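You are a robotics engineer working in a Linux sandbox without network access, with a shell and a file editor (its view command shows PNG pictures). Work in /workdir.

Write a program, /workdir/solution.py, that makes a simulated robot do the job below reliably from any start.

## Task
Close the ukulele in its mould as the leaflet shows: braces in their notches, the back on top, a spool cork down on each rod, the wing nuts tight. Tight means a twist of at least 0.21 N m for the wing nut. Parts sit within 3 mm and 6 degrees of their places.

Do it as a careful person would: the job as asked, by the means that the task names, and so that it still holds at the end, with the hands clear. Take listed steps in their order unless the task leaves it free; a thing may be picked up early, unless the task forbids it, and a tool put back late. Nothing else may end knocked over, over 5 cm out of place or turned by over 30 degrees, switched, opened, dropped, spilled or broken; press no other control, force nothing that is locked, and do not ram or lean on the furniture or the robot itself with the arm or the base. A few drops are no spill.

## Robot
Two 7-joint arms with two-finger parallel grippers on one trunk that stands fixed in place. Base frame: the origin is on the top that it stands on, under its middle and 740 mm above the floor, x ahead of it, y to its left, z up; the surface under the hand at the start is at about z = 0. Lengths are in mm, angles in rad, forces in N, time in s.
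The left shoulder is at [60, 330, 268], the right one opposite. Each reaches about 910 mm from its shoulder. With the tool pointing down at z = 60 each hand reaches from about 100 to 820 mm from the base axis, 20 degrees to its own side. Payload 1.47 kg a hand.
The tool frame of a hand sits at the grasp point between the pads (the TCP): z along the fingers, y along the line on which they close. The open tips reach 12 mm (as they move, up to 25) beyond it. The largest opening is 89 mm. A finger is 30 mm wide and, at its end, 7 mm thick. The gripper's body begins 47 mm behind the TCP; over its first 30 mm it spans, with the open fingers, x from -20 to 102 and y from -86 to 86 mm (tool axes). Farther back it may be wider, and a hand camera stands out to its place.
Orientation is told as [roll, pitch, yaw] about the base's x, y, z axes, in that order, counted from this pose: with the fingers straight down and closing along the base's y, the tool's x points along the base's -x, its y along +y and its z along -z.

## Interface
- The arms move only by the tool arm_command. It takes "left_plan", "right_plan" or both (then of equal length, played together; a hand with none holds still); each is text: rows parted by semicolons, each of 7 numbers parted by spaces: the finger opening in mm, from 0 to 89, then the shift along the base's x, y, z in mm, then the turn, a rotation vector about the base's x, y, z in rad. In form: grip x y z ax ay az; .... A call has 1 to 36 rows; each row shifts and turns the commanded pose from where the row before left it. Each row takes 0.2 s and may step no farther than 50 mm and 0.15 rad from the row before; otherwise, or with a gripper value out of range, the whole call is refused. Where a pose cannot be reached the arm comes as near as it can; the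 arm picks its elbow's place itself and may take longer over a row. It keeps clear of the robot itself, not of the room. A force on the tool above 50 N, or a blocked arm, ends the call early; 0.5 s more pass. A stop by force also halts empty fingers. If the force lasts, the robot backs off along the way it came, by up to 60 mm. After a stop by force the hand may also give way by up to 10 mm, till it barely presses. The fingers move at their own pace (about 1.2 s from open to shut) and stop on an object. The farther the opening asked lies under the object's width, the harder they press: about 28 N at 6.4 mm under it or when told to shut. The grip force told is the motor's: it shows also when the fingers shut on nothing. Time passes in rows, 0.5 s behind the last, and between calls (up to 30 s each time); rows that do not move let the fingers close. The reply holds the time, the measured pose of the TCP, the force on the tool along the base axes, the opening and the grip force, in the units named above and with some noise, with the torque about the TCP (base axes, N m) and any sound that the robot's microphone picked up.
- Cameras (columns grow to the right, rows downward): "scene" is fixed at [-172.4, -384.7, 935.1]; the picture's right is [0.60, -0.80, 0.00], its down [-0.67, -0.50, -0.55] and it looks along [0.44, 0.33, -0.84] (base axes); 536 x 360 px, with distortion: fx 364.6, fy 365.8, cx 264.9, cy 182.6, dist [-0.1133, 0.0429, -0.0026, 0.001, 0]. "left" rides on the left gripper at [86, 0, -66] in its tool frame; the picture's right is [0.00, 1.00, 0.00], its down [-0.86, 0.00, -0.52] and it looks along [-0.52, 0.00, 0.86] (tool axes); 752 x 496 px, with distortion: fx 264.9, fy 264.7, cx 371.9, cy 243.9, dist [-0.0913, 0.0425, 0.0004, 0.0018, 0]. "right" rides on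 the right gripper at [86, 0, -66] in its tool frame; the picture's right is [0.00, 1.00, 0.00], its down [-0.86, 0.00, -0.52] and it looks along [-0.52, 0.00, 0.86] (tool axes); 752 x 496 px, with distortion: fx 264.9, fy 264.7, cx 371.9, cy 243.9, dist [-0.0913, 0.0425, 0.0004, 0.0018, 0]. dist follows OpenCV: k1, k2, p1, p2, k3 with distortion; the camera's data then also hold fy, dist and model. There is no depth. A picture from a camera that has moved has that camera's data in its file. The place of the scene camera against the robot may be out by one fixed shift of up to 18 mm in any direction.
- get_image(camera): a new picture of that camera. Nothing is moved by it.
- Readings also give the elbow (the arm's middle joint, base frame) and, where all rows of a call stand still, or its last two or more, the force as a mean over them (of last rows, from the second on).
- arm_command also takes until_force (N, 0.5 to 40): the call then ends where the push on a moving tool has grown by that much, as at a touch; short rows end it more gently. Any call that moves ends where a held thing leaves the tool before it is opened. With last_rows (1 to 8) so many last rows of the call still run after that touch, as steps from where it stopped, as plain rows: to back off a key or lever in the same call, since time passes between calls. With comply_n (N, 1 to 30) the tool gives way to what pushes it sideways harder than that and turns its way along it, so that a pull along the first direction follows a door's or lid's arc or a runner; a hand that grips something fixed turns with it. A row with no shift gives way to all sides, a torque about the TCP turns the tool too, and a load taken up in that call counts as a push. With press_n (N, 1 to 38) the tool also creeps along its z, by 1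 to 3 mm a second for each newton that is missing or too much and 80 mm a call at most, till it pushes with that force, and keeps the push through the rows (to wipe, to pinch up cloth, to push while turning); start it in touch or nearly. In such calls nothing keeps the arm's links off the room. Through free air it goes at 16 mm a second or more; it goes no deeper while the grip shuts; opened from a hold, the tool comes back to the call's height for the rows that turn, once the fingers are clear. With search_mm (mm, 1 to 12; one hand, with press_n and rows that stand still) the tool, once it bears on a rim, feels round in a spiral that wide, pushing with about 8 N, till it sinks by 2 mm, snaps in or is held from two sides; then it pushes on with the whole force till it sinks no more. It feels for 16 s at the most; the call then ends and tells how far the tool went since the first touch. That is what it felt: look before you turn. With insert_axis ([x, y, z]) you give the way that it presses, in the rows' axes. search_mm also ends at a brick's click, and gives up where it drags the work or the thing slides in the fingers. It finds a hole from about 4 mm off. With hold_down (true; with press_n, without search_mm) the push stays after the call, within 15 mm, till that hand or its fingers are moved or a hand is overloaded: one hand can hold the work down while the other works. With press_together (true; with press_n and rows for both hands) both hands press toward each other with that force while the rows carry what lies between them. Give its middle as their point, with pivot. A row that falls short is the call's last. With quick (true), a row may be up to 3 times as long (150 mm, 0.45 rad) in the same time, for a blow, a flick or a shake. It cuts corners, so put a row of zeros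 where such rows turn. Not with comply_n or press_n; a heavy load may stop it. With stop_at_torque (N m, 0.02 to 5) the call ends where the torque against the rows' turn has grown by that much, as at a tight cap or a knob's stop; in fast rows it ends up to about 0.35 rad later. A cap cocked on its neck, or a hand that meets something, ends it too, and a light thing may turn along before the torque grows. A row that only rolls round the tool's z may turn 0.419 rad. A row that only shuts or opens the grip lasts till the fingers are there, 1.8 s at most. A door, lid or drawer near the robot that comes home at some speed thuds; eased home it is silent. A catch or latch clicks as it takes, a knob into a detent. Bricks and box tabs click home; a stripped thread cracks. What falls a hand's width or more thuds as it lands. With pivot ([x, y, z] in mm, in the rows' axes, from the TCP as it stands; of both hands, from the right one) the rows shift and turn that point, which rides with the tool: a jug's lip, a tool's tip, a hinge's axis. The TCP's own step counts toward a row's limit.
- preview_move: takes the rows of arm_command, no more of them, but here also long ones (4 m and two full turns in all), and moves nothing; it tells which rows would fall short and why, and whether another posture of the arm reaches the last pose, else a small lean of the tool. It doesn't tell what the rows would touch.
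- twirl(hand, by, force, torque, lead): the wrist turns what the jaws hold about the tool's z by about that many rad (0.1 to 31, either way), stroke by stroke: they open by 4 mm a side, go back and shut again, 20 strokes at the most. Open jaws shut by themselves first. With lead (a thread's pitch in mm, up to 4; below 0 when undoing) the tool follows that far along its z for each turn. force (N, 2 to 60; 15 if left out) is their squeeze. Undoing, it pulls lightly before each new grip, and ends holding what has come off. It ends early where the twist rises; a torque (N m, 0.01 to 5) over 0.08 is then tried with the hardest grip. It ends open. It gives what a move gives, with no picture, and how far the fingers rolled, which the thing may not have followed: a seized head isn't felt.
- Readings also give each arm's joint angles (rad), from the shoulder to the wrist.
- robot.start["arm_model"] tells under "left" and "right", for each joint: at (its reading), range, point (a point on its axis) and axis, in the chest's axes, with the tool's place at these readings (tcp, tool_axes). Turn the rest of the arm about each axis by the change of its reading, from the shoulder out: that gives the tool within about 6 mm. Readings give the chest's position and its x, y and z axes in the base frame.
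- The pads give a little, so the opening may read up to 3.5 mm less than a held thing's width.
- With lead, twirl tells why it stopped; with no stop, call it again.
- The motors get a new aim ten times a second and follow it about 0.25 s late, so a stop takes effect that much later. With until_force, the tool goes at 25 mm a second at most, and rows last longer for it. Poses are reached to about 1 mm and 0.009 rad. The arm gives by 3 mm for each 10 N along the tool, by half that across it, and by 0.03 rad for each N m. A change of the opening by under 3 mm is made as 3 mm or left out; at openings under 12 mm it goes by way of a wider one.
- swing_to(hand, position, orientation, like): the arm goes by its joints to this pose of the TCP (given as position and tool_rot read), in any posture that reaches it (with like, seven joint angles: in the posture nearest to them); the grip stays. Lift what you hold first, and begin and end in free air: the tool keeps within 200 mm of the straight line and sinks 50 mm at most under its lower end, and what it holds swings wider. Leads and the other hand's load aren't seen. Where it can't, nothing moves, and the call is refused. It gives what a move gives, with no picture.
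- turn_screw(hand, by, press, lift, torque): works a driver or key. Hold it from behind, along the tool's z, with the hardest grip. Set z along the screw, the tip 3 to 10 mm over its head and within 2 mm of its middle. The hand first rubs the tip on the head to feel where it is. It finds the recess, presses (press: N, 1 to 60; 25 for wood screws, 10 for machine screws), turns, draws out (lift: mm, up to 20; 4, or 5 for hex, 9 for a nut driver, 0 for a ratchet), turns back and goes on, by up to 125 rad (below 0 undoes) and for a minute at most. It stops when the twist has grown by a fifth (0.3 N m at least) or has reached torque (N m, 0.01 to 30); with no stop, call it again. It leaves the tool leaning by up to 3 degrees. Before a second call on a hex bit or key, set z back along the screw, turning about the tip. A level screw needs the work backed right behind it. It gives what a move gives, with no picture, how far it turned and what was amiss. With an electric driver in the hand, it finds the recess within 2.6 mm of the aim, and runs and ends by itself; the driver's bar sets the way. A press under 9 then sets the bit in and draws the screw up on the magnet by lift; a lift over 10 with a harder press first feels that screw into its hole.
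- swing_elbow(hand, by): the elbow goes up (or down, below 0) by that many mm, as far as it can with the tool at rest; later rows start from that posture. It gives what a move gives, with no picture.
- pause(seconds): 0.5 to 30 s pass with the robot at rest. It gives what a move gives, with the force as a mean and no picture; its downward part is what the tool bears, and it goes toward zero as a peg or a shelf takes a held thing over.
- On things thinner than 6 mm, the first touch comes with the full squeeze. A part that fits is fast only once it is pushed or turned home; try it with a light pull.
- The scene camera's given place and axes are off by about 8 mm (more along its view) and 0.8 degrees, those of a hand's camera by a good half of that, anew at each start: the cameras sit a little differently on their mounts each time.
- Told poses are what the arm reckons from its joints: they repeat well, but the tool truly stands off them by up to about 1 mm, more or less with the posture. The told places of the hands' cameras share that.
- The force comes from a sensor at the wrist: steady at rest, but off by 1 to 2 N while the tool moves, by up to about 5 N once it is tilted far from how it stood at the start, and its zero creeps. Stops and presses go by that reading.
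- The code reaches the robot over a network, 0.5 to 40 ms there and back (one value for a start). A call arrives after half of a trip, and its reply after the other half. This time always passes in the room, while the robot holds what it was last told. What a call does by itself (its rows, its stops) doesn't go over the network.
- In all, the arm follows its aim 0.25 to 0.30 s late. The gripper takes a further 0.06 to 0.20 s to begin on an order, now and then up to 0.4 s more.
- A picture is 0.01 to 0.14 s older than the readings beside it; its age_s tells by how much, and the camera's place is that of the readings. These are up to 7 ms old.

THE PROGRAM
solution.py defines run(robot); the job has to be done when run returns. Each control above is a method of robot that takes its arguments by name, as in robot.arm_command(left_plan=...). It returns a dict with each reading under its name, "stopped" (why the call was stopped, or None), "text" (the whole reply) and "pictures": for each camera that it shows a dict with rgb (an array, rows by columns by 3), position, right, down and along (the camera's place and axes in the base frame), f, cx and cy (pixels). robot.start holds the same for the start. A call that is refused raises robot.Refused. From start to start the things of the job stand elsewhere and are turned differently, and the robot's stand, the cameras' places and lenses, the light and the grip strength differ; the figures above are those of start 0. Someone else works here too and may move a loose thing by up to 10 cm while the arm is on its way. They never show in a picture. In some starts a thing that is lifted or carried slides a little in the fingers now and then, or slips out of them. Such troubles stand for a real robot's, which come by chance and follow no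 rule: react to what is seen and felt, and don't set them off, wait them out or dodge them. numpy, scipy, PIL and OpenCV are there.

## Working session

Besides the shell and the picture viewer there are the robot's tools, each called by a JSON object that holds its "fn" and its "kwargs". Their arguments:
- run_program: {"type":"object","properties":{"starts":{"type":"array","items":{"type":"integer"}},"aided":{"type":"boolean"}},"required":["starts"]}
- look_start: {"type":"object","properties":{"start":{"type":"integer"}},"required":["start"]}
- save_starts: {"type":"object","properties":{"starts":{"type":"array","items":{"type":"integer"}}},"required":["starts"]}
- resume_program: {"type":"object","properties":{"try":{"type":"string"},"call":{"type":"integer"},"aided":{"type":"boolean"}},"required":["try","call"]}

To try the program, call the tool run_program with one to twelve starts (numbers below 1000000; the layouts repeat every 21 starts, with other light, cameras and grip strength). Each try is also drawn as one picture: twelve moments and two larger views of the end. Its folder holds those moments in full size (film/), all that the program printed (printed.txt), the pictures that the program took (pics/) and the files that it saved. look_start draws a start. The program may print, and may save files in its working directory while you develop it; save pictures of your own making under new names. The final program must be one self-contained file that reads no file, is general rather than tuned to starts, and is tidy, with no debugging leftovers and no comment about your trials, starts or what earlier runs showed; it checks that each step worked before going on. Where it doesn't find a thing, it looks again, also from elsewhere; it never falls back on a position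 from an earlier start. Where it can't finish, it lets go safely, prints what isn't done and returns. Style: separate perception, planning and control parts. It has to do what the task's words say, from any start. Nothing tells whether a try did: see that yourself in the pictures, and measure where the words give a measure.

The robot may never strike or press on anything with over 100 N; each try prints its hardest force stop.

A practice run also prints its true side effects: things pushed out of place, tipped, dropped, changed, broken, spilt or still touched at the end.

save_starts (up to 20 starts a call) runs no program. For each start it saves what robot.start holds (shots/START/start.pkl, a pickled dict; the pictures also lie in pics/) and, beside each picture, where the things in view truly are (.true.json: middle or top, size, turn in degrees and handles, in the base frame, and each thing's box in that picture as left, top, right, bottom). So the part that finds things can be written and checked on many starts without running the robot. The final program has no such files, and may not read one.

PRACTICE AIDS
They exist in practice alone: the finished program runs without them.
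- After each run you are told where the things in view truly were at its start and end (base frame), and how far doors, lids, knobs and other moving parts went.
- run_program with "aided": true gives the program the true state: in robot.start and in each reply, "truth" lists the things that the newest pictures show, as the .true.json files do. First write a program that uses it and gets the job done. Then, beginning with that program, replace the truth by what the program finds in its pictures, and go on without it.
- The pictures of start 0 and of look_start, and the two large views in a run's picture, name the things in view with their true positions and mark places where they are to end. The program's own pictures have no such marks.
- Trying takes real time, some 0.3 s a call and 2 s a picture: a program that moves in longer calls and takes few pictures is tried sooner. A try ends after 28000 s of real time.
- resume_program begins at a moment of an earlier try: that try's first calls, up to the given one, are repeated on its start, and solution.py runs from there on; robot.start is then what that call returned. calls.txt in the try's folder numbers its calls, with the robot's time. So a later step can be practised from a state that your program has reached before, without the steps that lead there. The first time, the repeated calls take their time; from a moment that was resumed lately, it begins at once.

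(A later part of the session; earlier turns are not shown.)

```bash
cd /workdir; cat src/30_things.py src/35_grid.py; grep -n "def \|^class " src/40_picture.py src/50_find.py src/75_rig.py; sed -n 1,60p dev/q8.py
```

```text
# ======================================================================================
# Models: the mould and the parts
# ======================================================================================

# Weights on the logarithms of red, green and blue.
WARM = np.array([1.0, 0.0, -1.0])
YELLOW = np.array([-0.7, 2.8, -2.1])
OLIVE = np.array([-1.6, 4.0, -2.4])
RED = np.array([2.0, -2.0, 0.0])
BRIGHT = np.array([0.0, 1.0, 0.0])


@dataclass
class Shape:
    """What a thing shows: convex solids, and closed flat lines (clockwise from above), each with
    the tint in which its inside stands out. Covers are solids that only hide the others."""
    solids: list
    tint: np.ndarray
    lines: list = field(default_factory=list)
    covers: list = field(default_factory=list)


def fingers(opening):
    """The ends of the fingers in the tool frame, with the rest of them as covers."""
    end = np.vstack([corners((-15.7, 15.7), (0.7, 6.9), (-1.9, -18)), corners((-13.8, 13.8), (0.15,), (-1, -22))])
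    rest = corners((-20, 20), (-4, 14), (-19, -40))
    end, rest = ([(solid + (0, opening / 2, finger_reach(opening))) * (1, side, 1) for side in (1, -1)]
                 for solid in (end, rest))
    return Shape(end, -BRIGHT, covers=rest)


def body_line(outward, z):
    """The ukulele's outline, so far outside its lining; y points to the neck."""
    degrees = [0, 12, 22, 30, 38, 46, 54, 62, 70, 78, 88, 100, 112, 122, 132, 142, 154, 166, 180]
    radii = [116.8, 117.1, 115.6, 109.3, 95.7, 75.6, 59.7, 52.4, 49.2, 48.4, 50.1, 56.7, 72.0, 88.7, 102.7,
             112.7, 117.1, 117.1, 116.8]
    a = np.arange(-180, 180, 3.0)
    radius = CubicSpline(degrees, radii, bc_type='clamped')(abs(a))
    line = np.stack([radius * np.sin(np.radians(a)), radius * np.cos(np.radians(a)), np.full(len(a), z)], -1)
    return line + outward * np.cross(Z, unit(np.roll(line, -1, 0) - np.roll(line, 1, 0)))


def cylinder(radius, low, high):
    return np.vstack([circle(radius, low), circle(radius, high)])


def wing(side):
    profile = [(6.5, 1.8), (10.7, 3.3), (16.3, 10), (16.3, 15), (12.8, 16.8), (8.8, 15), (5.5, 8.5)]
    return np.array([(side * x, y, z) for x, z in profile for y in (-1.3, 1.3)])


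BOARD_TOP, BODY_FLOOR, RIM, ROD_TIP = 14.0, 16.0, 69.5, 97.0
BOARD = corners((-112, 112), (-155, 155), (0, BOARD_TOP))
RODS = np.array([(72.3, 78.3), (-72.3, 78.3), (90.7, -55.3), (-90.7, -55.3), (0, -131.2)])
MOULD_FITTINGS = ([(circle(8) + (*rod, 0), RIM) for rod in RODS] + [(circle(4) + (*rod, 0), ROD_TIP) for rod in RODS]
                  + [(np.array([(-18, a, 0), (-18, b, 0), (18, b, 0), (18, a, 0)]), RIM) for a, b in ((100, 116), (-116, -106))])
BOUTS = [line[keep] for line in [body_line(3, 0)] for keep in (line[:, 1] > 15, line[:, 1] < 25)]
MOULD_BLOCKS = [(BOARD[::2], BOARD_TOP)] + [(bout, RIM) for bout in BOUTS] + MOULD_FITTINGS
MOULD = Shape([BOARD], WARM,
              [(body_line(0, RIM), BRIGHT), (circle(22, 16)[::-1] + (0, 41, 0), -BRIGHT)],
              [np.vstack([body_line(3, BOARD_TOP), body_line(3, RIM)])])
LEAFLET_GROUND, LEAFLET_SLOPE = corners((112, 300), (-265, 265), (0,)), 1.9


@dataclass(eq=False)
class Kind:
    """A kind of part. Its colour is given against the mat's, as ranges of warmth, green and light.
    Its rests are the poses in which it can lie on a flat top, the upright one first, each with
    how much better it has to fit a picture than the others to be believed."""
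    name: str
    shape: Shape
    colour: tuple
    rests: list
    doubts: tuple = (0,)
    count: int = 1

    @property
    def points(self):
        return np.vstack(self.shape.solids + self.shape.covers + [line for line, _ in self.shape.lines])

    @property
    def length(self):
        return np.ptp(self.points[:, 0])


def brace(name, length):
    face = np.array([(-1, -1), (-1, 1), (1, 1), (1, -1)]) * (length / 2, 1)
    faces = [carry(turn(X, k * math.pi / 2), np.c_[face * (1, wide), np.full(4, high)])
             for k, (wide, high) in enumerate([(3.5, 6.5), (6.5, 3.5)] * 2)]
    shape = Shape([corners((-length / 2, length / 2), (-3.5, 3.5), (-6.5, 6.5))], OLIVE, [(f, BRIGHT) for f in faces])
    return Kind(name, shape, ((0.4, 0.9), (0.0, 0.13), (0.36, 2)),
                [shift(z=6.5), shift(z=3.5) @ turn(X, math.pi / 2)], (0, 0.03))


def nut_on_its_side(tilt, roll=0.0):
    T = turn(X, math.radians(tilt)) @ turn(Z, math.radians(roll)) @ shift(z=-8.5)
    return shift(z=-carry(T, cylinder(6.5, 0, 8.3))[:, 2].min()) @ T


HANDLE = corners((-11, 11), (-33.5, 16.5), (2.5, 27))
BRACES = [brace('long brace', 149), brace('middle brace', 113), brace('short brace', 87)]
BACK = Kind('back', Shape([], WARM, [(body_line(4, 2.5), RED)], [HANDLE]),
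            ((0.6, 1.5), (-0.3, -0.06), (-1, 0.5)), [shift()])
SPOOL = Kind('spool', Shape([cylinder(19, -9, 9)], WARM, [(circle(3.6, 9)[::-1], -BRIGHT), (circle(3.6, -9), -BRIGHT)]),
             ((0.78, 1.4), (-0.05, 0.11), (-0.7, 0.7)),
             [shift(z=9), shift(z=18.5) @ turn(X, math.pi / 2), shift(z=9) @ turn(X, math.pi)], (0, 0.1, 0.05), 5)
ON_EDGE, CORK_UP = 1, 2
NUT = Kind('wing nut', Shape([cylinder(6.5, 0, 8.3), wing(1), wing(-1)], (WARM + YELLOW) / 2),
           ((0.55, 2), (0.11, 0.6), (-1, 2)),
           [shift()] + [nut_on_its_side(*angles) for angles in ((90, 0), (121, 0), (90, 19), (90, -19))],
           (0.03, 0, 0.02, 0.02, 0.02), 5)
UPRIGHT, LYING, TIPPED = range(3)  # a tipped nut rests on both wing tips; in its last two rests it has rolled onto one
BRACE_REST = Kind('brace rest', Shape([corners((-207.5, 207.5), (-13, 13), (0, 4))], WARM, [],
                                      [corners((-190, 190), (-10.5, 10.5), (4, 8))]),
                  ((0.7, 1.4), (-0.06, 0.1), (-0.3, 0.7)), [shift()])


@dataclass(eq=False)
class Part:
    """A part that was seen: where, in which of its rests, how surely (0 to 1), and how a look from close by went."""
    kind: Kind
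    pose: np.ndarray
    rest: int = 0
    belief: float = 0.0
    examined: bool = False
    hard_to_see: bool = False

    @property
    def points(self):
        return carry(self.pose, self.kind.points)

    @property
    def spot(self):
        """The frame on the top under it, with x along the part's own x."""
        return self.pose @ inverse(self.kind.rests[self.rest])


@dataclass(eq=False)
class Seat:
    """Where a part belongs, in the mould's frame; the turns that it may have there; and how far
    above that place it begins to enter."""
    kind: Kind
    pose: np.ndarray
    yaws: np.ndarray
    entry: float
    part: Part = None
    done: bool = False


def seats_by_step():
    any_yaw = np.radians(range(0, 360, 30))
    return [[Seat(kind, shift(0, y, 63.5), np.radians((0, 180)), 13) for kind, y in zip(BRACES, (-59.7, 74.6, 21.6))],
            [Seat(BACK, shift(z=70.3), np.zeros(1), 27)],
            [Seat(SPOOL, shift(*rod, 82), any_yaw, 24) for rod in RODS],
            [Seat(NUT, shift(*rod, ROD_TIP), any_yaw, 0) for rod in RODS]]


class Grid:
    """A regular grid over a rectangle of the bench."""

    def __init__(self, low, high, step):
        self.low, self.step = np.array(low, float), step
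        xs, ys = (np.arange(a, b + step / 2, step) for a, b in zip(low, high))
        self.xy = np.stack(np.meshgrid(xs, ys, indexing='ij'), -1)
        self.shape = self.xy.shape[:2]

    def at(self, z):
        return np.dstack([self.xy, np.broadcast_to(z, self.shape)])

    def cell(self, points):
        index = np.rint((np.asarray(points)[..., :2] - self.low) / self.step).astype(int)
        return index[..., 0].clip(0, self.shape[0] - 1), index[..., 1].clip(0, self.shape[1] - 1)


src/40_picture.py:9:class Camera:
src/40_picture.py:18:class Picture:
src/40_picture.py:21:    def __init__(self, data, camera, tool, opening, robot_balls):
src/40_picture.py:29:    def develop(self):
src/40_picture.py:43:    def pose(self):
src/40_picture.py:46:    def pixels(self, points):
src/40_picture.py:56:    def project(self, points):
src/40_picture.py:59:    def not_hidden(self):
src/40_picture.py:74:    def with_fingers(self):
src/40_picture.py:80:    def behind(self, blocks, level):
src/40_picture.py:89:    def sample(self, image, pixels, outside=cv2.BORDER_REPLICATE):
src/40_picture.py:95:    def colours(self, pixels):
src/40_picture.py:98:    def shows(self, pixels):
src/40_picture.py:101:    def likeness(self, colour, points):
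src/40_picture.py:108:def likeness_to(colour, log, softness=(0.16, 0.04, 0.16)):
src/40_picture.py:116:def paint(image, pixels, value):
src/40_picture.py:121:def within(hull, pixels):
src/40_picture.py:127:def edge_points(shape, picture, T, spacing=2.5):
src/40_picture.py:131:    def pixels_of(points):
src/40_picture.py:158:def edge_offsets(picture, pixels, outward, tints, reach):
src/40_picture.py:173:def agreement(shape, picture, T):
src/40_picture.py:182:def fit(shape, pictures, locate, spread, reaches, start=None):
src/50_find.py:8:def learn_mat_colour(camera, pictures):
src/50_find.py:20:def peaks_of(score, least, apart, most):
src/50_find.py:30:def outline_matches(likeness, seen, grid, outline, yaws, rim, least, most):
src/50_find.py:49:def around(xy, radius, step):
src/50_find.py:53:def find_mould(pictures):
src/50_find.py:70:def calibrate(camera, pictures, mould):
src/50_find.py:76:    def mount(v):
src/50_find.py:79:    def fit_to_mould(spread, reaches):
src/50_find.py:93:class Floor:
src/50_find.py:96:    def __init__(self, tops=(), blocks=()):
src/50_find.py:100:    def views_of(self, part, pictures):
src/50_find.py:105:    def height(self, points):
src/50_find.py:111:    def level_spot(self, near):
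src/50_find.py:115:    def beside_tops(self, part):
src/50_find.py:124:    def spot(self, kind, near):
src/50_find.py:136:def refine(part, pictures, floor, reaches=(8, 5, 3, 2, 2)):
src/50_find.py:152:def seen_from_above(pictures, colour, points):
src/50_find.py:162:def best_views(pictures, points, count):
src/50_find.py:164:    def merit(picture):
src/50_find.py:175:def brace_at(spot, pictures, height, kinds, lengths):
src/50_find.py:189:def guesses_in(pictures, kind, grid, level, allowed):
src/50_find.py:191:    def matches(height, outline, yaws, rim, least):
src/50_find.py:213:def has_mat_beside(part, pictures):
src/50_find.py:220:def overlaps(a, b):
src/50_find.py:228:def find_parts(kind, pictures, grid, floor, level):
src/50_find.py:230:    def allowed(point):
src/75_rig.py:5:class Rig:
src/75_rig.py:8:    def __init__(self, robot):
src/75_rig.py:21:    def blank_bench(self):
src/75_rig.py:24:    def space_without(self, left_out):
src/75_rig.py:27:    def update_space(self):
src/75_rig.py:30:    def other(self, hand):
src/75_rig.py:33:    def hand_of(self, reach):
src/75_rig.py:36:    def mover(self, hand):
src/75_rig.py:39:    def lone_mover(self, hand):
src/75_rig.py:43:    def swing(self, hand, joints):
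src/75_rig.py:45:        def follows(q):
src/75_rig.py:58:    def make_way(self, hand, balls, wanted):
src/75_rig.py:60:        def gap(q):
src/75_rig.py:74:    def go(self, hand, joints, approach=np.zeros(3)):
src/75_rig.py:86:    def back_out(self, hand):
src/75_rig.py:96:    def look(self, hand):
src/75_rig.py:99:    def view(self, hands, target, eye, yaw):
src/75_rig.py:121:    def chart(self, picture, pictures):
src/75_rig.py:127:    def find_the_mould(self):
src/75_rig.py:143:    def confirm_mould(self, pictures):
src/75_rig.py:153:    def nearer_first(self, target):
src/75_rig.py:156:    def survey(self):
src/75_rig.py:164:    def calibrate(self, pictures):
src/75_rig.py:183:    def on_mat(self, points):
src/75_rig.py:187:    def floor(self):
src/75_rig.py:195:    def take_stock(self, kind, pictures, grid, doubted=()):
src/75_rig.py:197:        def missing(like):
src/75_rig.py:200:        def is_new(part):
src/75_rig.py:212:    def add(self, part):
src/75_rig.py:216:    def remove(self, part):
src/75_rig.py:220:    def lose(self, part):
src/75_rig.py:224:    def sight(self, part, pictures):
src/75_rig.py:237:    def look_for(self, kind, near):
src/75_rig.py:247:    def find_lost_parts(self):
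src/75_rig.py:255:    def work_area(self):
src/75_rig.py:259:    def explore(self):
"""rectified top faces of spools -> v/faces.pkl"""
import sys; sys.path.insert(0,'dev')
from cl import *
out=[]
for d in sorted(glob.glob('runs/03[0145]_start*')+glob.glob('runs/02[89]_start*')):
    if len(glob.glob(d+'/pics/*'))>400: continue
    R=[r for r in recs(d[5:],['come_down']) if r.part and r.part.kind.name=='spool' and r.part.rest!=1]
    for a,b in zip(R[::2],R[1::2]):
        P=[a.pic(),b.pic()]; part=S.replace(a.part,pose=a.part.spot@S.SPOOL.rests[0],rest=0); g=S.refine(S.refine(part,P[:1],S.Floor()),P,S.Floor())
        if g.belief<.35: continue
        tr=[t for t in (b.truth or []) if 'spool' in t['name'] and S.norm(np.subtract(t['centre'],S.place(g.pose)))<8]
        if not tr: continue
        grid=S.around(S.place(g.pose),20,.5).at(18)
        out.append((d[5:],a.t,tr[0]['tilt']>150,[(p.colours(p.project(grid)),p.shows(p.project(grid)),S.place(p.pose)-S.place(g.pose)) for p in P]))
pickle.dump(out,open('v/faces.pkl','wb')); print(len(out),sum(o[2] for o in out))
```

```bash
cd /workdir; cat src/50_find.py; cat src/75_rig.py
```

```text
# ======================================================================================
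# Perception: the mould and the parts
# ======================================================================================

BOARD_COLOUR = ((0.55, 1.5), (-0.3, 0.15), (-2, 1))


def learn_mat_colour(camera, pictures):
    """The mat is the bluest colour that fills much of the pictures."""
    log = np.log(np.concatenate([cv2.blur(p.rgb, (4, 4))[::4, ::4][p.clear[::4, ::4] > 0] for p in pictures]) + 12.0)
    blue = log[:, 2] - log[:, 0]
    counts, bins = np.histogram(blue, np.arange(-0.5, 1, 0.01))
    counts = gaussian_filter1d(counts / len(blue), 2)
    peaks = np.flatnonzero((counts > 0.005) & (counts >= np.maximum(np.roll(counts, 1), np.roll(counts, -1))))
    camera.mat_colour = np.median(log[abs(blue - bins[peaks[-1]]) < 0.04], 0)
    for picture in pictures:
        picture.develop()


def peaks_of(score, least, apart, most):
    """The cells of the highest local maxima."""
    tops = np.argwhere((score > least) & (score >= cv2.dilate(score, np.ones((apart, apart), np.uint8))))
    kept = []
    for cell in tops[np.argsort(-score[tuple(tops.T)])][:200]:
        if len(kept) < most and all(abs(cell - other).max() > apart / 2 for other in kept):
            kept.append(cell)
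    return [tuple(cell) for cell in kept]


def outline_matches(likeness, seen, grid, outline, yaws, rim, least, most):
    """Places where an outline, filled, covers the colour while a rim around it doesn't.

    Gives (score, spot) pairs; a perfect match scores 1."""
    reach = int((norm(outline).max() + rim) / grid.step) + 2
    margin = 2 * int(rim / grid.step) + 1
    best, best_yaw = np.zeros(grid.shape, np.float32), np.zeros(grid.shape)
    for yaw in yaws:
        inside = np.zeros((2 * reach + 1,) * 2, np.uint8)
        corners_at = carry(turn(Z, yaw), outline)[:, 1::-1] / grid.step + reach
        cv2.fillPoly(inside, [np.rint(corners_at * 16).astype(np.int32)], 1, shift=4)
        around = cv2.dilate(inside, cv2.getStructuringElement(cv2.MORPH_ELLIPSE, (margin, margin))) - inside
        kernel = (inside / inside.sum() - around / around.sum()).astype(np.float32)
        score = cv2.filter2D(likeness + np.float32(0.3) * ~seen, -1, kernel, borderType=cv2.BORDER_REPLICATE)
        best_yaw[score > best], best = yaw, np.maximum(best, score)
    return [(best[cell], shift(*grid.xy[cell]) @ turn(Z, best_yaw[cell]))
            for cell in peaks_of(best, least, 2 * int(12 / grid.step) + 1, most)]


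def around(xy, radius, step):
    return Grid(np.array(xy[:2]) - radius, np.array(xy[:2]) + radius, step)


def find_mould(pictures):
    """The mould's pose, roughly, or None."""
    outline = np.array([(-112, -155, 0), (-112, 155, 0), (112, 155, 0), (112, -155, 0)], float)
    best, least = None, 0.5
    for picture in pictures:
        grid = around(place(picture.pose), 600, 5)
        likeness, seen = picture.likeness(BOARD_COLOUR, grid.at(BOARD_TOP))
        for _, spot in outline_matches(likeness, seen, grid, outline, np.radians(range(0, 180, 5)), 25, 0.35, 2):
            for guess in (spot, spot @ turn(Z, math.pi)):
                T = guess @ twist(fit(MOULD, [picture], lambda v, p: inverse(p.pose) @ guess @ twist(v),
                                      (15, 15, 8, 0.01, 0.01, 0.1), (14, 10, 6, 4, 2, 2)))
                belief = agreement(Shape([], WARM, MOULD.lines), picture, T)
                if belief > least:
                    best, least = shift(*place(T)[:2]) @ turn(Z, heading(T)), belief
    return best


def calibrate(camera, pictures, mould):
    """Fits a camera's place on its hand and the mould's pose, as that hand reckons it.

    The fingers tell best where the camera sits, and the mould from several sides which way it looks."""
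    tips = shift(z=finger_reach(pictures[0].opening))

    def mount(v):
        return tips @ twist(v) @ inverse(tips) @ camera.mount

    def fit_to_mould(spread, reaches):
        v = fit(MOULD, pictures, lambda v, p: inverse(p.tool @ mount(v[4:])) @ mould @ shift(*v[:3]) @ turn(Z, v[3]),
                spread, reaches)
        return mount(v[4:]), mould @ shift(*v[:3]) @ turn(Z, v[3])

    camera.mount, mould = fit_to_mould((6, 6, 0.01, 0.03, 3, 3, 5, 0.007, 0.007, 0.007), (14, 10, 6, 4, 3, 2))
    camera.mount = mount(fit(fingers(pictures[0].opening), [picture.with_fingers() for picture in pictures],
                             lambda v, p: inverse(mount(v)), (2, 2, 2, 1e-4, 1e-4, 1e-4), (6, 4, 3, 2, 2)))
    camera.mount, mould = fit_to_mould((2, 2, 2, 0.005, 0.003, 0.003, 0.003, 0.005, 0.005, 0.005), (4, 3, 2, 2))
    for picture in pictures:
        picture.develop()
    return mould


class Floor:
    """The mat and the flat tops over it, from the lowest up, and the blocks on it; each is an outline with its height."""

    def __init__(self, tops=(), blocks=()):
        self.tops = [(outline[:, :2].astype(np.float32), height) for outline, height in tops]
        self.blocks = blocks

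    def views_of(self, part, pictures):
        """Pictures to judge a part by: a brace is long enough to be told by what the blocks leave in view."""
        level = part.points[:, 2].max()
        return [picture.behind(self.blocks, level) for picture in pictures] if part.kind in BRACES else pictures

    def height(self, points):
        height = np.zeros(len(points))
        for outline, top in self.tops:
            height[[cv2.pointPolygonTest(outline, xy, False) > 0 for xy in points[:, :2].tolist()]] = top
        return height

    def level_spot(self, near):
        """The level frame on the top that lies under a pose."""
        return shift(*place(near)[:2], self.height(place(near)[None])[0]) @ turn(Z, heading(near))

    def beside_tops(self, part):
        """A brace's pose, shifted to a side as far as it takes for it not to run into a higher top."""
        for aside in sorted(np.arange(-12, 13) / 2, key=abs):
            T = shift(*aside * part.spot[:3, 1]) @ part.pose
            points = carry(T, 0.92 * part.kind.shape.solids[0])
            if (self.height(points) < points[:, 2] + 9).all():
                return T
        return part.pose

    def spot(self, kind, near):
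        """The frame under a part that has settled about there; a brace may lean from one top to another."""
        if kind not in BRACES:
            return self.level_spot(near)
        level = shift(*place(near)[:2]) @ turn(Z, heading(near))
        run = np.linspace(0.5, kind.length / 2, 40)
        behind, ahead = (self.height(carry(level, side * run[:, None] * X)) for side in (-1, 1))
        slopes = (ahead - behind[:, None]) / (run + run[:, None])
        middles = behind[:, None] + slopes * run[:, None]
        return level @ shift(z=middles.max()) @ turn(Y, -math.atan(slopes.flat[middles.argmax()]))


def refine(part, pictures, floor, reaches=(8, 5, 3, 2, 2)):
    """Moves a lying part to where the pictures show it."""
    kind, rest, pictures = part.kind, part.kind.rests[part.rest], floor.views_of(part, pictures)
    spread = (8, 8, 0.5, 0.04, 0.015, 0.2) if kind in BRACES else (8, 8, 0.4, 0.01, 0.01, 0.3)
    for stage in (reaches[:-2], reaches[-2:]):
        spot = floor.spot(kind, part.spot)
        values = fit(kind.shape, pictures, lambda v, p: inverse(p.pose) @ spot @ twist(v) @ rest, spread, stage)
        part.pose = spot @ twist(values) @ rest
    if kind in BRACES:
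        part.pose = floor.beside_tops(part)
    part.belief = np.mean([agreement(kind.shape, picture, part.pose) for picture in pictures]) - kind.doubts[part.rest]
    if kind in BRACES:  # a lean to one side is hard to tell, and the pads take it out anyway
        part.pose = part.pose @ turn(X, -values[3])
    return part


def seen_from_above(pictures, colour, points):
    """How well the pictures fit a colour at some points, and whether any shows them; steep views count most."""
    total = weights = 0.0
    for picture in pictures:
        likeness, seen = picture.likeness(colour, points)
        weight = seen * unit(place(picture.pose) - points)[..., 2] ** 12
        total, weights = total + weight * likeness, weights + weight
    return (total / np.maximum(weights, 1e-9)).astype(np.float32), weights > 0


def best_views(pictures, points, count):
    """The nearest and steepest pictures that show the points, taken from different places."""
    def merit(picture):
        sight = place(picture.pose) - points.mean(0)
        return picture.shows(picture.project(points)).mean() ** 3 * unit(sight)[2] ** 3 / norm(sight)

    views = []
    for picture in sorted((picture for picture in pictures if merit(picture) > 0), key=merit, reverse=True):
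        if all(norm(place(picture.pose) - place(view.pose)) > 40 for view in views):
            views.append(picture)
    return views[:count]


def brace_at(spot, pictures, height, kinds, lengths):
    """The kind of brace that fits a pale bar best, its spot (at most so many lengths away), and a score."""
    run, matches = np.arange(-200.0, 201.0), []
    lines = [spot @ turn(Z, yaw) @ shift(0, side) for yaw in np.radians((-3, -1.5, 0, 1.5, 3)) for side in (-1.5, 0, 1.5)]
    (pale, shown), (left, _), (right, _) = (
        seen_from_above(pictures, BRACES[0].colour, np.array([carry(line, run[:, None] * X + (0, side, height))
                                                              for line in lines])) for side in (0, 9, -9))
    profiles = np.where(shown, np.clip(3 * (pale - np.minimum(left, right)) - 1, -1, 1), -0.3)
    for (line, profile), kind in itertools.product(zip(lines, profiles), kinds):
        scores = np.convolve(profile, np.ones(int(kind.length)), 'same') * (abs(run) < lengths * kind.length)
        matches.append((kind, line @ shift(run[scores.argmax()]), scores.max()))
    return max(matches, key=lambda match: match[2])


def guesses_in(pictures, kind, grid, level, allowed):
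    """For each likely place of such a part on a top of that level, its score and the ways it may lie there."""
    def matches(height, outline, yaws, rim, least):
        likeness, seen = seen_from_above(pictures, kind.colour, grid.at(level + height))
        return [(min(1, score / least / 2), spot) for score, spot in
                outline_matches(likeness, seen, grid, outline, np.radians(yaws), rim, least, 30) if allowed(place(spot))]

    if kind in BRACES:
        bar = convex_outline(corners((-40, 40), (-2.5, 2.5), (0,)))
        bars = [brace_at(spot, pictures, level + 12, BRACES, 0.5) for _, spot in matches(12, bar, range(0, 180, 4), 9, 0.25)]
        return [(score / like.length, [Part(like, spot @ rest, i) for i, rest in enumerate(like.rests)])
                for like, spot, score in sorted(bars, key=lambda bar: -bar[2]) if score > 0.5 * like.length]
    if kind is BRACE_REST:
        found, yaws = matches(4, convex_outline(kind.points), range(0, 180, 2), 14, 0.3)[:2], [0]
    elif kind is BACK:
        found, yaws = matches(2, body_line(4, 0), range(0, 360, 6), 16, 0.35)[:2], [0, 180]
    elif kind is SPOOL:
        found, yaws = matches(14, circle(17), [0], 12, 0.4)[:10], range(0, 180, 30)
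    else:
        found, yaws = matches(7, circle(14), [0], 12, 0.13)[:10], range(0, 360, 30)
    return [(score, [Part(kind, spot @ turn(Z, math.radians(yaw)) @ rest, i) for i, rest in enumerate(kind.rests)
                     for yaw in (yaws[:1] if kind is SPOOL and i != ON_EDGE else yaws)]) for score, spot in found]


def has_mat_beside(part, pictures):
    """Whether a picture shows a small part with the mat beside it, unlike the parts printed on the leaflet."""
    ring = circle(part.kind.length / 2 + 10) + place(part.spot)
    return any(picture.sample(picture.mat, picture.project(ring), cv2.BORDER_CONSTANT).mean() > 0.1
               and agreement(part.kind.shape, picture, part.pose) > 0.35 for picture in best_views(pictures, part.points, 5))


def overlaps(a, b):
    """Whether two findings stand for the same part."""
    if a.kind in BRACES and b.kind in BRACES:
        along, across = abs(carry(inverse(a.spot), place(b.spot))[:2])
        return along < a.kind.length / 2 + 30 and across < 8 and abs(a.spot[:3, 0] @ b.spot[:3, 0]) > 0.97
    return a.kind is b.kind and norm(place(a.pose) - place(b.pose)) < a.kind.length / 2


def find_parts(kind, pictures, grid, floor, level):
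    """The parts of a kind (of any length, for braces) within a grid and on tops of about that level, surest first."""
    def allowed(point):
        return abs(floor.height(point[None])[0] - level) < 5

    found = []
    for score, guesses in guesses_in(pictures, kind, grid, level, allowed):
        if any(overlaps(part, guesses[0]) for part in found):
            continue
        views = best_views(pictures, guesses[0].points + level * Z, 4)
        if not views:
            continue
        guesses = sorted((refine(guess, views[:3], floor, (6, 4, 2)) for guess in guesses), key=lambda g: -g.belief)
        views = sorted(views, key=lambda view: -agreement(guesses[0].kind.shape, view, guesses[0].pose))[:3]
        part = max((refine(guess, views, floor, (4, 3, 2, 2)) for guess in guesses[:4]), key=lambda g: g.belief)
        part.belief *= score
        if kind is BRACE_REST:
            part.pose = floor.level_spot(part.pose)
        if part.belief > 0.5 and not any(overlaps(other, part) for other in found):
            found.append(part)
    return sorted(found, key=lambda part: -part.belief)


# ======================================================================================
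# Control: both arms, and looking around
# ======================================================================================

class Rig:
    """Moves the two arms over the bench and keeps what their cameras have found."""

    def __init__(self, robot):
        readings = dict(robot.start)
        self.hands = [Hand(robot, name, readings) for name in ('right', 'left')]
        self.rng = np.random.default_rng(0)
        self.start_balls = np.vstack([hand.balls for hand in self.hands])
        self.bench = self.blank_bench()
        self.mould = None
        self.parts = []
        self.lost = []
        self.surveys = 0
        self.space = None
        self.update_space()

    def blank_bench(self):
        return Bench([hand.arm.points[0] for hand in self.hands], self.start_balls)

    def space_without(self, left_out):
        return Space(self.bench.grid, self.bench.heights(self.mould, [part for part in self.parts if part is not left_out]))

    def update_space(self):
        self.space = self.space_without(None)

    def other(self, hand):
        return self.hands[hand is self.hands[0]]

    def hand_of(self, reach):
        return self.hands[reach.arm is self.hands[1].arm]

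    def mover(self, hand):
        return Mover(hand.arm, hand.joints, self.space, self.other(hand).balls)

    def lone_mover(self, hand):
        """A mover that counts on the other arm to make way."""
        return Mover(hand.arm, hand.joints, self.space, self.other(hand).balls[:len(ARM_BALLS)][:FIXED_BALLS])

    def swing(self, hand, joints):
        """Swings an arm along a free route, and finds another if it strays; tells whether it got there."""
        def follows(q):
            hand.swing(q)
            return abs(hand.joints - q).max() < 0.3

        for caution in range(4):
            route = self.mover(hand).route(hand.joints, joints, hand.tool_balls, self.rng, caution)
            try:
                if route is None or all(map(follows, route)):
                    return route is not None
            except Refusal:
                continue
        return False

    def make_way(self, hand, balls, wanted):
        """Draws an arm in, so that it keeps the wanted gap to some balls if it can."""
        def gap(q):
            own = hand.arm.all_balls(q, hand.tool_balls)[FIXED_BALLS:]
            return min(wanted, ball_gaps(own[:, :3], own[:, 3], balls[:, :3], balls[:, 3]))

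        present = gap(hand.joints)
        if present >= wanted:
            return
        mover = self.mover(hand)
        options = [q for q in waiting_postures(mover) if mover.gap(q, hand.tool_balls) > 35 and gap(q) > present + 5]
        options.sort(key=lambda q: abs(q[0]) / 2 + mover.travel(hand.joints, q) / 4 - gap(q) / 20)
        for q in options[:4]:
            if self.swing(hand, q):
                return

    def go(self, hand, joints, approach=np.zeros(3)):
        """Brings an arm into a posture; the other arm makes way for it and for its approach from there."""
        balls = hand.arm.all_balls(joints, hand.tool_balls)[FIXED_BALLS:]
        needed = [balls, balls - (*approach, 0)]
        self.make_way(self.other(hand), np.vstack(needed), 70)
        if not self.swing(hand, joints):
            on_the_way = [hand.arm.all_balls(q, hand.tool_balls) for q in np.linspace(hand.joints, joints, 6)]
            self.make_way(self.other(hand), np.vstack(needed + on_the_way), 200)
            if not self.swing(hand, joints):
                raise Trouble(f'no way for the {hand.name} arm')
        hand.up = unit(approach) if approach.any() else Z

    def back_out(self, hand):
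        """Lifts a hand that is down among the things."""
        mover = self.mover(hand)
        for height in range(0, 200, 15):
            T = hand.over(hand.pose, height)
            if mover.tool_gap(T, hand.tool_balls) > 25 and place(T)[2] > 100 * hand.up[2]:
                break
        if height:
            hand.glide(T, step=10, until_force=15)

    def look(self, hand):
        return hand.picture(self.other(hand).balls)

    def view(self, hands, target, eye, yaw):
        """Pictures a target from about the given eye, with the first hand that suits; None if none can."""
        best = None
        for rank, hand in enumerate(hands):
            mover, balls = self.lone_mover(hand), hand.tool_balls
            for cost, T in sorted(views_of(target, eye, yaw), key=lambda view: view[0]):
                if best and best[0] < cost + rank + 0.5:
                    break
                if mover.tool_gap(T, balls) > 30:
                    postures, costs = mover.postures([T], balls, margin=25)
                    costs = costs + cost + rank + 0.15 * mover.travel(hand.joints, postures)
                    if len(costs) and (not best or costs.min() < best[0]):
                        best = costs.min(), hand, postures[costs.argmin()]
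        if not best:
            return None
        _, hand, joints = best
        try:
            self.go(hand, joints)
        except Trouble:
            return None
        return self.look(hand)

    def chart(self, picture, pictures):
        if picture is not None:
            pictures.append(picture)
            self.bench.carve(picture)
            self.update_space()

    def find_the_mould(self):
        """First pictures from high up, along the bench until one shows the mould."""
        pictures = []
        for hand in self.hands:
            hand.withdraw(max(0, TALLEST + 70 - place(hand.pose)[2]) * Z)
        for turn_of, y in enumerate((-130, 150, -400, 450, 100, 650)):
            hand = self.hands[turn_of % 2]
            picture = self.view([hand], (300, y, 0), (300, y, 450), 0)
            if picture is not None and not hand.camera.mat_colour.any():
                learn_mat_colour(hand.camera, [picture])
            self.chart(picture, pictures)
            self.mould = find_mould(pictures[-2:]) if turn_of else None
            if self.mould is not None and self.confirm_mould(pictures):
                return pictures
        raise Trouble('the mould is not to be seen')

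    def confirm_mould(self, pictures):
        """Finds the mould again from right above, since a far view can mistake its place."""
        for _ in range(3):
            guess = place(self.mould)
            self.chart(self.view(self.nearer_first(guess), guess, guess + (-30, 0, 430), 0), pictures)
            self.mould = find_mould(pictures[-1:])
            if self.mould is None or norm(place(self.mould) - guess) < 25:
                break
        return self.mould is not None

    def nearer_first(self, target):
        return self.hands[::1 if target[1] < 40 else -1]

    def survey(self):
        """Pictures of the bench all round the mould."""
        pictures = []
        for target, eye, yaw in survey_plan(self.mould, self.surveys):
            self.chart(self.view(self.nearer_first(target), target, eye, yaw), pictures)
        self.surveys += 1
        return pictures

    def calibrate(self, pictures):
        """Looks at the mould from all sides to learn how each camera sits, then draws the map anew."""
        reckoned = {}
        for hand in self.hands[::-1]:
            for yaw in np.radians((90, 0, -90, 180)):
                self.chart(self.view([hand], place(self.mould), place(self.mould) + (-30, 0, 300), yaw), pictures)
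            own = [picture for picture in pictures if picture.camera is hand.camera]
            learn_mat_colour(hand.camera, own)
            reckoned[hand] = calibrate(hand.camera, own, self.mould)
        nearest = reckoned[min(self.hands, key=lambda hand: norm(hand.arm.points[0] - place(self.mould)))]
        self.mould = shift(z=-place(nearest)[2]) @ nearest
        for hand in self.hands:
            hand.camera.frame = shift(*place(self.mould) - place(reckoned[hand]))
        if np.median([agreement(MOULD, picture, self.mould) for picture in pictures[-8:]]) < 0.45:
            raise Trouble('the pictures do not agree on where the mould is')
        self.bench = self.blank_bench()
        for picture in pictures:
            self.bench.carve(picture)

    def on_mat(self, points):
        return within(self.bench.mat_outline()[:, :2], points[:, :2])

    @property
    def floor(self):
        tops = [(convex_outline(part.points), 4) for part in self.parts if part.kind is BRACE_REST]
        tops += [(convex_outline(carry(self.mould, BOARD)), BOARD_TOP)]
        for kind, outline in ((BACK, body_line(4, 2.5)), (SPOOL, circle(19, 9))):
            lids = [carry(part.pose, outline) for part in self.parts if part.kind is kind and place(part.pose)[2] > RIM]
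            tops += [(lid, round(lid[0, 2], 1)) for lid in lids]
        return Floor(tops, [(carry(self.mould, outline), top) for outline, top in MOULD_BLOCKS])

    def take_stock(self, kind, pictures, grid, doubted=()):
        """Adds the missing parts of a kind that the pictures show; a nut may also lie on the mould."""
        def missing(like):
            return sum(part.kind is like and part not in doubted for part in self.parts) < like.count

        def is_new(part):
            return self.on_mat(place(part.pose)[None])[0] and not any(overlaps(other, part) for other in self.parts)

        before, floor = len(self.parts), self.floor
        for level in sorted({0} | {top for _, top in floor.tops if kind is NUT and top >= BOARD_TOP}):
            for part in find_parts(kind, pictures, grid, floor, level) if kind in BRACES or missing(kind) else ():
                if missing(part.kind) and is_new(part) and (level or kind.count == 1 or has_mat_beside(part, pictures)):
                    self.parts.append(part)
                    self.bench.take_out(part, pictures)
        self.update_space()
        return len(self.parts) > before

    def add(self, part):
        self.parts.append(part)
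        self.update_space()

    def remove(self, part):
        self.parts.remove(part)
        self.update_space()

    def lose(self, part):
        self.remove(part)
        self.lost.append((part.kind, place(part.spot)))

    def sight(self, part, pictures):
        """Moves a known part to where new pictures show it; tells whether it is still about there."""
        pictures = [picture for picture in pictures if shows_enough(picture, part)]
        seen = seen_again(part, pictures, self.floor) if pictures else part
        if seen is None and part.hard_to_see:
            seen, part.hard_to_see = part, False
        if seen is None:
            self.lose(part)
            return False
        part.pose, part.rest, part.belief = seen.pose, seen.rest, seen.belief
        self.update_space()
        return True

    def look_for(self, kind, near):
        """Looks for a missing part round where it was last; tells whether it is found."""
        pictures, first = [], self.rng.uniform(0, 2 * math.pi)
        for yaw in first + np.arange(4) * math.pi / 2:
            eye = near * (1, 1, 0) + carry(turn(Z, yaw), (80, 0, 320))
            self.chart(self.view(self.nearer_first(near), near, eye, yaw), pictures)
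            if len(pictures) > 1 and self.take_stock(kind, pictures, around(near, 280, 2)):
                return True
        return False

    def find_lost_parts(self):
        """One that is found just where it was missed is only hard to see from close by."""
        while self.lost:
            kind, near = self.lost.pop()
            if self.look_for(kind, near):
                self.parts[-1].hard_to_see = norm(place(self.parts[-1].spot) - near) < 5

    @property
    def work_area(self):
        y = place(self.mould)[1]
        return Grid((-60, y - 520), (760, y + 480), 2)

    def explore(self):
        pictures = self.find_the_mould()
        pictures += self.survey()
        self.calibrate(pictures)
        for kind in (BRACE_REST, BRACES[0], BACK, SPOOL, NUT):
            self.take_stock(kind, pictures, self.work_area)
```

```bash
cd /workdir; export OMP_NUM_THREADS=1 OPENBLAS_NUM_THREADS=1; cat src/80_job.py; grep -n "sight(" src/*.py; sed -n 1,30p src/10_head.py; cat dev/ed.py; grep -n "def norm" -A3 src/10_head.py; sed -n 85,107p src/40_picture.py
```

```text
# ======================================================================================
# Control: the job
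# ======================================================================================

class Job:
    """Fills the seats step by step. Each move is planned anew from what is known at that time."""

    PATIENCE = 30  # so many moves in a row that fill no seat end the job
    SEARCH_EFFORT = 4  # a search counts as so many more

    def __init__(self, robot):
        self.rig = Rig(robot)
        self.steps = seats_by_step()
        self.shunned = []
        self.fruitless_moves = 0

    def planner(self, seats):
        return Planner([self.rig.lone_mover(hand) for hand in self.rig.hands], self.rig, seats, self.shunned)

    @property
    def open_seats(self):
        return [seat for step in self.steps for seat in step if not seat.done]

    def loose_parts(self, seats):
        seated = [seat.part for step in self.steps for seat in step]
        return [part for part in self.rig.parts if part not in seated and any(seat.kind is part.kind for seat in seats)]

    def attempt(self, action, plan):
        """Carries out a move or a delivery; its pose is shunned from now on if that goes wrong."""
        try:
            return action(self.rig, self.rig.hand_of(plan.reach), plan)
        except Trouble:
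            self.shunned.append(plan.reach)
            raise

    def deliver(self, delivery):
        if delivery.passed:
            self.attempt(pass_on, delivery)
            self.deliver(delivery.passed.delivery)
        else:
            self.attempt(lay if delivery.laid else screw_on if delivery.seat.kind is NUT else insert, delivery)

    def note_nuts_on_rods(self, seats):
        """A nut that slipped out may have come to stand on its rod."""
        for seat, part in itertools.product(seats, self.loose_parts(seats)):
            if seat.kind is NUT and part.rest == UPRIGHT and norm(place(part.pose) - place(self.rig.mould @ seat.pose)) < 8:
                seat.part = part

    def next_move(self, seats):
        """Nuts that lie close to the rods are put aside first, since the spools would hem them in."""
        rods = np.array([place(self.rig.mould @ seat.pose) for seat in self.steps[-1]])
        close = [part for part in self.loose_parts(self.steps[-1]) if norm((rods - place(part.pose))[:, :2]).min() < 90]
        early = close and seats[0].kind is not NUT and self.fruitless_moves < 8
        move = self.planner(self.open_seats).best_move(close, 1) if early else None
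        return move if move and move.reach.cost < 9 else self.planner(seats).best_move(self.loose_parts(seats))

    def advance(self, seats):
        """One move toward filling one of the seats."""
        self.note_nuts_on_rods(seats)
        started = [seat for seat in seats if seat.part]
        if started:
            planner = self.planner(started)
            deliveries = [planner.into_seat(mover, NUT, BY_THE_HUB) for mover in planner.movers]
            if not any(deliveries):
                raise Trouble('the wing nut is out of reach')
            self.deliver(min(filter(None, deliveries), key=lambda delivery: delivery.cost))
            return
        move = self.next_move(seats)
        if move is None:
            self.search(seats)
        elif move.grasp is PUSH:
            self.attempt(push, move)
        elif self.attempt(pick, move):
            self.deliver(move.delivery)

    def search(self, seats):
        """Looks anew at the parts that can't be taken, then over the bench for more room and for others in their stead."""
        rig, kind = self.rig, seats[0].kind
        self.fruitless_moves += self.SEARCH_EFFORT
        for part in self.loose_parts(seats):
            rig.lose(part)
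        rig.find_lost_parts()
        if not rig.take_stock(kind, rig.survey(), rig.work_area, doubted=self.loose_parts(seats)):
            raise Trouble(f'no other {kind.name} is to be seen')

    def put_away(self, hand):
        planner = self.planner(self.open_seats)
        mover = planner.movers[hand is self.rig.hands[1]]
        for relays in range(3):
            delivery = planner.onto_bench(mover, hand.held.kind, hand.held.rest, hand.grasp, relays, 0)
            if delivery:
                self.attempt(lay, delivery)
                return
        raise Trouble(f'there is no place to put the {hand.held.kind.name} down')

    def tidy_up(self):
        """Brings the hands into free air, and puts down what they still hold."""
        rig = self.rig
        for hand in rig.hands:
            if hand.held:
                hand.call('pause', seconds=1)
            if hand.held and hand.opening < 1.5:
                rig.lost.append((hand.held.kind, place(hand.pose) * (1, 1, 0)))
                hand.held = None
            if not hand.held and hand.grip == 0:
                hand.set_grip(BY_THE_HUB.opening)
            rig.back_out(hand)
        for hand in rig.hands:
            if hand.held:
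                self.put_away(hand)

    def work(self):
        for step in self.steps:
            while seats := [seat for seat in step if not seat.done]:
                if self.fruitless_moves > self.PATIENCE:
                    raise Trouble(f'no {seats[0].kind.name} gets into its place')
                try:
                    self.tidy_up()
                    self.rig.find_lost_parts()
                    self.advance(seats)
                except Trouble as trouble:
                    print(f'Trying again: {trouble}')
                self.fruitless_moves = 0 if any(seat.done for seat in seats) else self.fruitless_moves + 1

    def retire(self):
        """Puts down what the hands still hold, and takes them away from the mould."""
        over_mould = np.array([(*place(self.rig.mould)[:2], z, 160) for z in (100, 300)])
        for _ in range(4):
            try:
                self.tidy_up()
                for hand in self.rig.hands:
                    self.rig.make_way(hand, over_mould, 30)
                return
            except Trouble as trouble:
                print(f'Trying again: {trouble}')


def run(robot):
    job = Job(robot)
    try:
        job.rig.explore()
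        try:
            job.work()
        finally:
            job.retire()
    except Trouble as trouble:
        print(f'Giving up: {trouble}')
    left = [seat.kind.name for seat in job.open_seats]
    print('Not in place: ' + ', '.join(left) if left else 'The ukulele is closed and clamped.')
src/55_bench.py:38:        self.mat_views = cv2.add(self.mat_views, self.clear_sight(place(picture.pose), ground))
src/55_bench.py:40:    def clear_sight(self, eye, ground):
src/55_bench.py:64:                self.clear_sight(place(picture.pose), flat.astype(np.uint8))
src/75_rig.py:224:    def sight(self, part, pictures):
src/77_handling.py:55:    if not rig.sight(part, pictures + [rig.look(hand)]):
"""Close the ukulele in its mould: braces, back, clamp spools, wing nuts.

Lengths are in mm and angles in rad. A pose is a 4 x 4 matrix in the robot's base frame.
The file has five parts: geometry, models, perception, planning and control.
"""
import copy
import functools
import itertools
import math
from dataclasses import dataclass, field, replace

import cv2
import numpy as np
from scipy.interpolate import CubicSpline
from scipy.ndimage import gaussian_filter1d
from scipy.sparse.csgraph import dijkstra
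from scipy.spatial.transform import Rotation

# ======================================================================================
# Geometry
# ======================================================================================

X, Y, Z = np.eye(3)
POINTING_DOWN = np.diag([-1.0, 1.0, -1.0, 1.0])


def dot(a, b):
    return (a * b).sum(-1)


def sub(p,a,b):
    p='/workdir/'+p; s=open(p).read(); assert s.count(a)==1,(p,s.count(a),a); open(p,'w').write(s.replace(a,b))
def between(p,a,b,new):
    p='/workdir/'+p; s=open(p).read(); i=s.index(a); j=s.index(b,i+1) if b else len(s); open(p,'w').write(s[:i]+new+s[j:])
31:def norm(v):
32-    return np.linalg.norm(v, axis=-1)
33-
34-
            if top > level:
                paint(covered.clear, self.project(np.vstack([outline + level * Z, outline + top * Z])), 0)
        return covered

    def sample(self, image, pixels, outside=cv2.BORDER_REPLICATE):
        pixels = np.asarray(pixels, np.float32)
        values = cv2.remap(image, pixels if pixels.ndim == 3 else pixels[None], None, cv2.INTER_LINEAR,
                           borderMode=outside)
        return values if pixels.ndim == 3 else values[0]

    def colours(self, pixels):
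        return self.sample(self.log, pixels) / np.float32(4096)

    def shows(self, pixels):
        return self.sample(self.clear, pixels, cv2.BORDER_CONSTANT) > 0

    def likeness(self, colour, points):
        """How well the picture fits a colour at some points, and whether it shows them."""
        pixels = self.project(points)
        seen = self.shows(pixels)
        return (likeness_to(colour, self.colours(pixels)) * seen).astype(np.float32), seen
```

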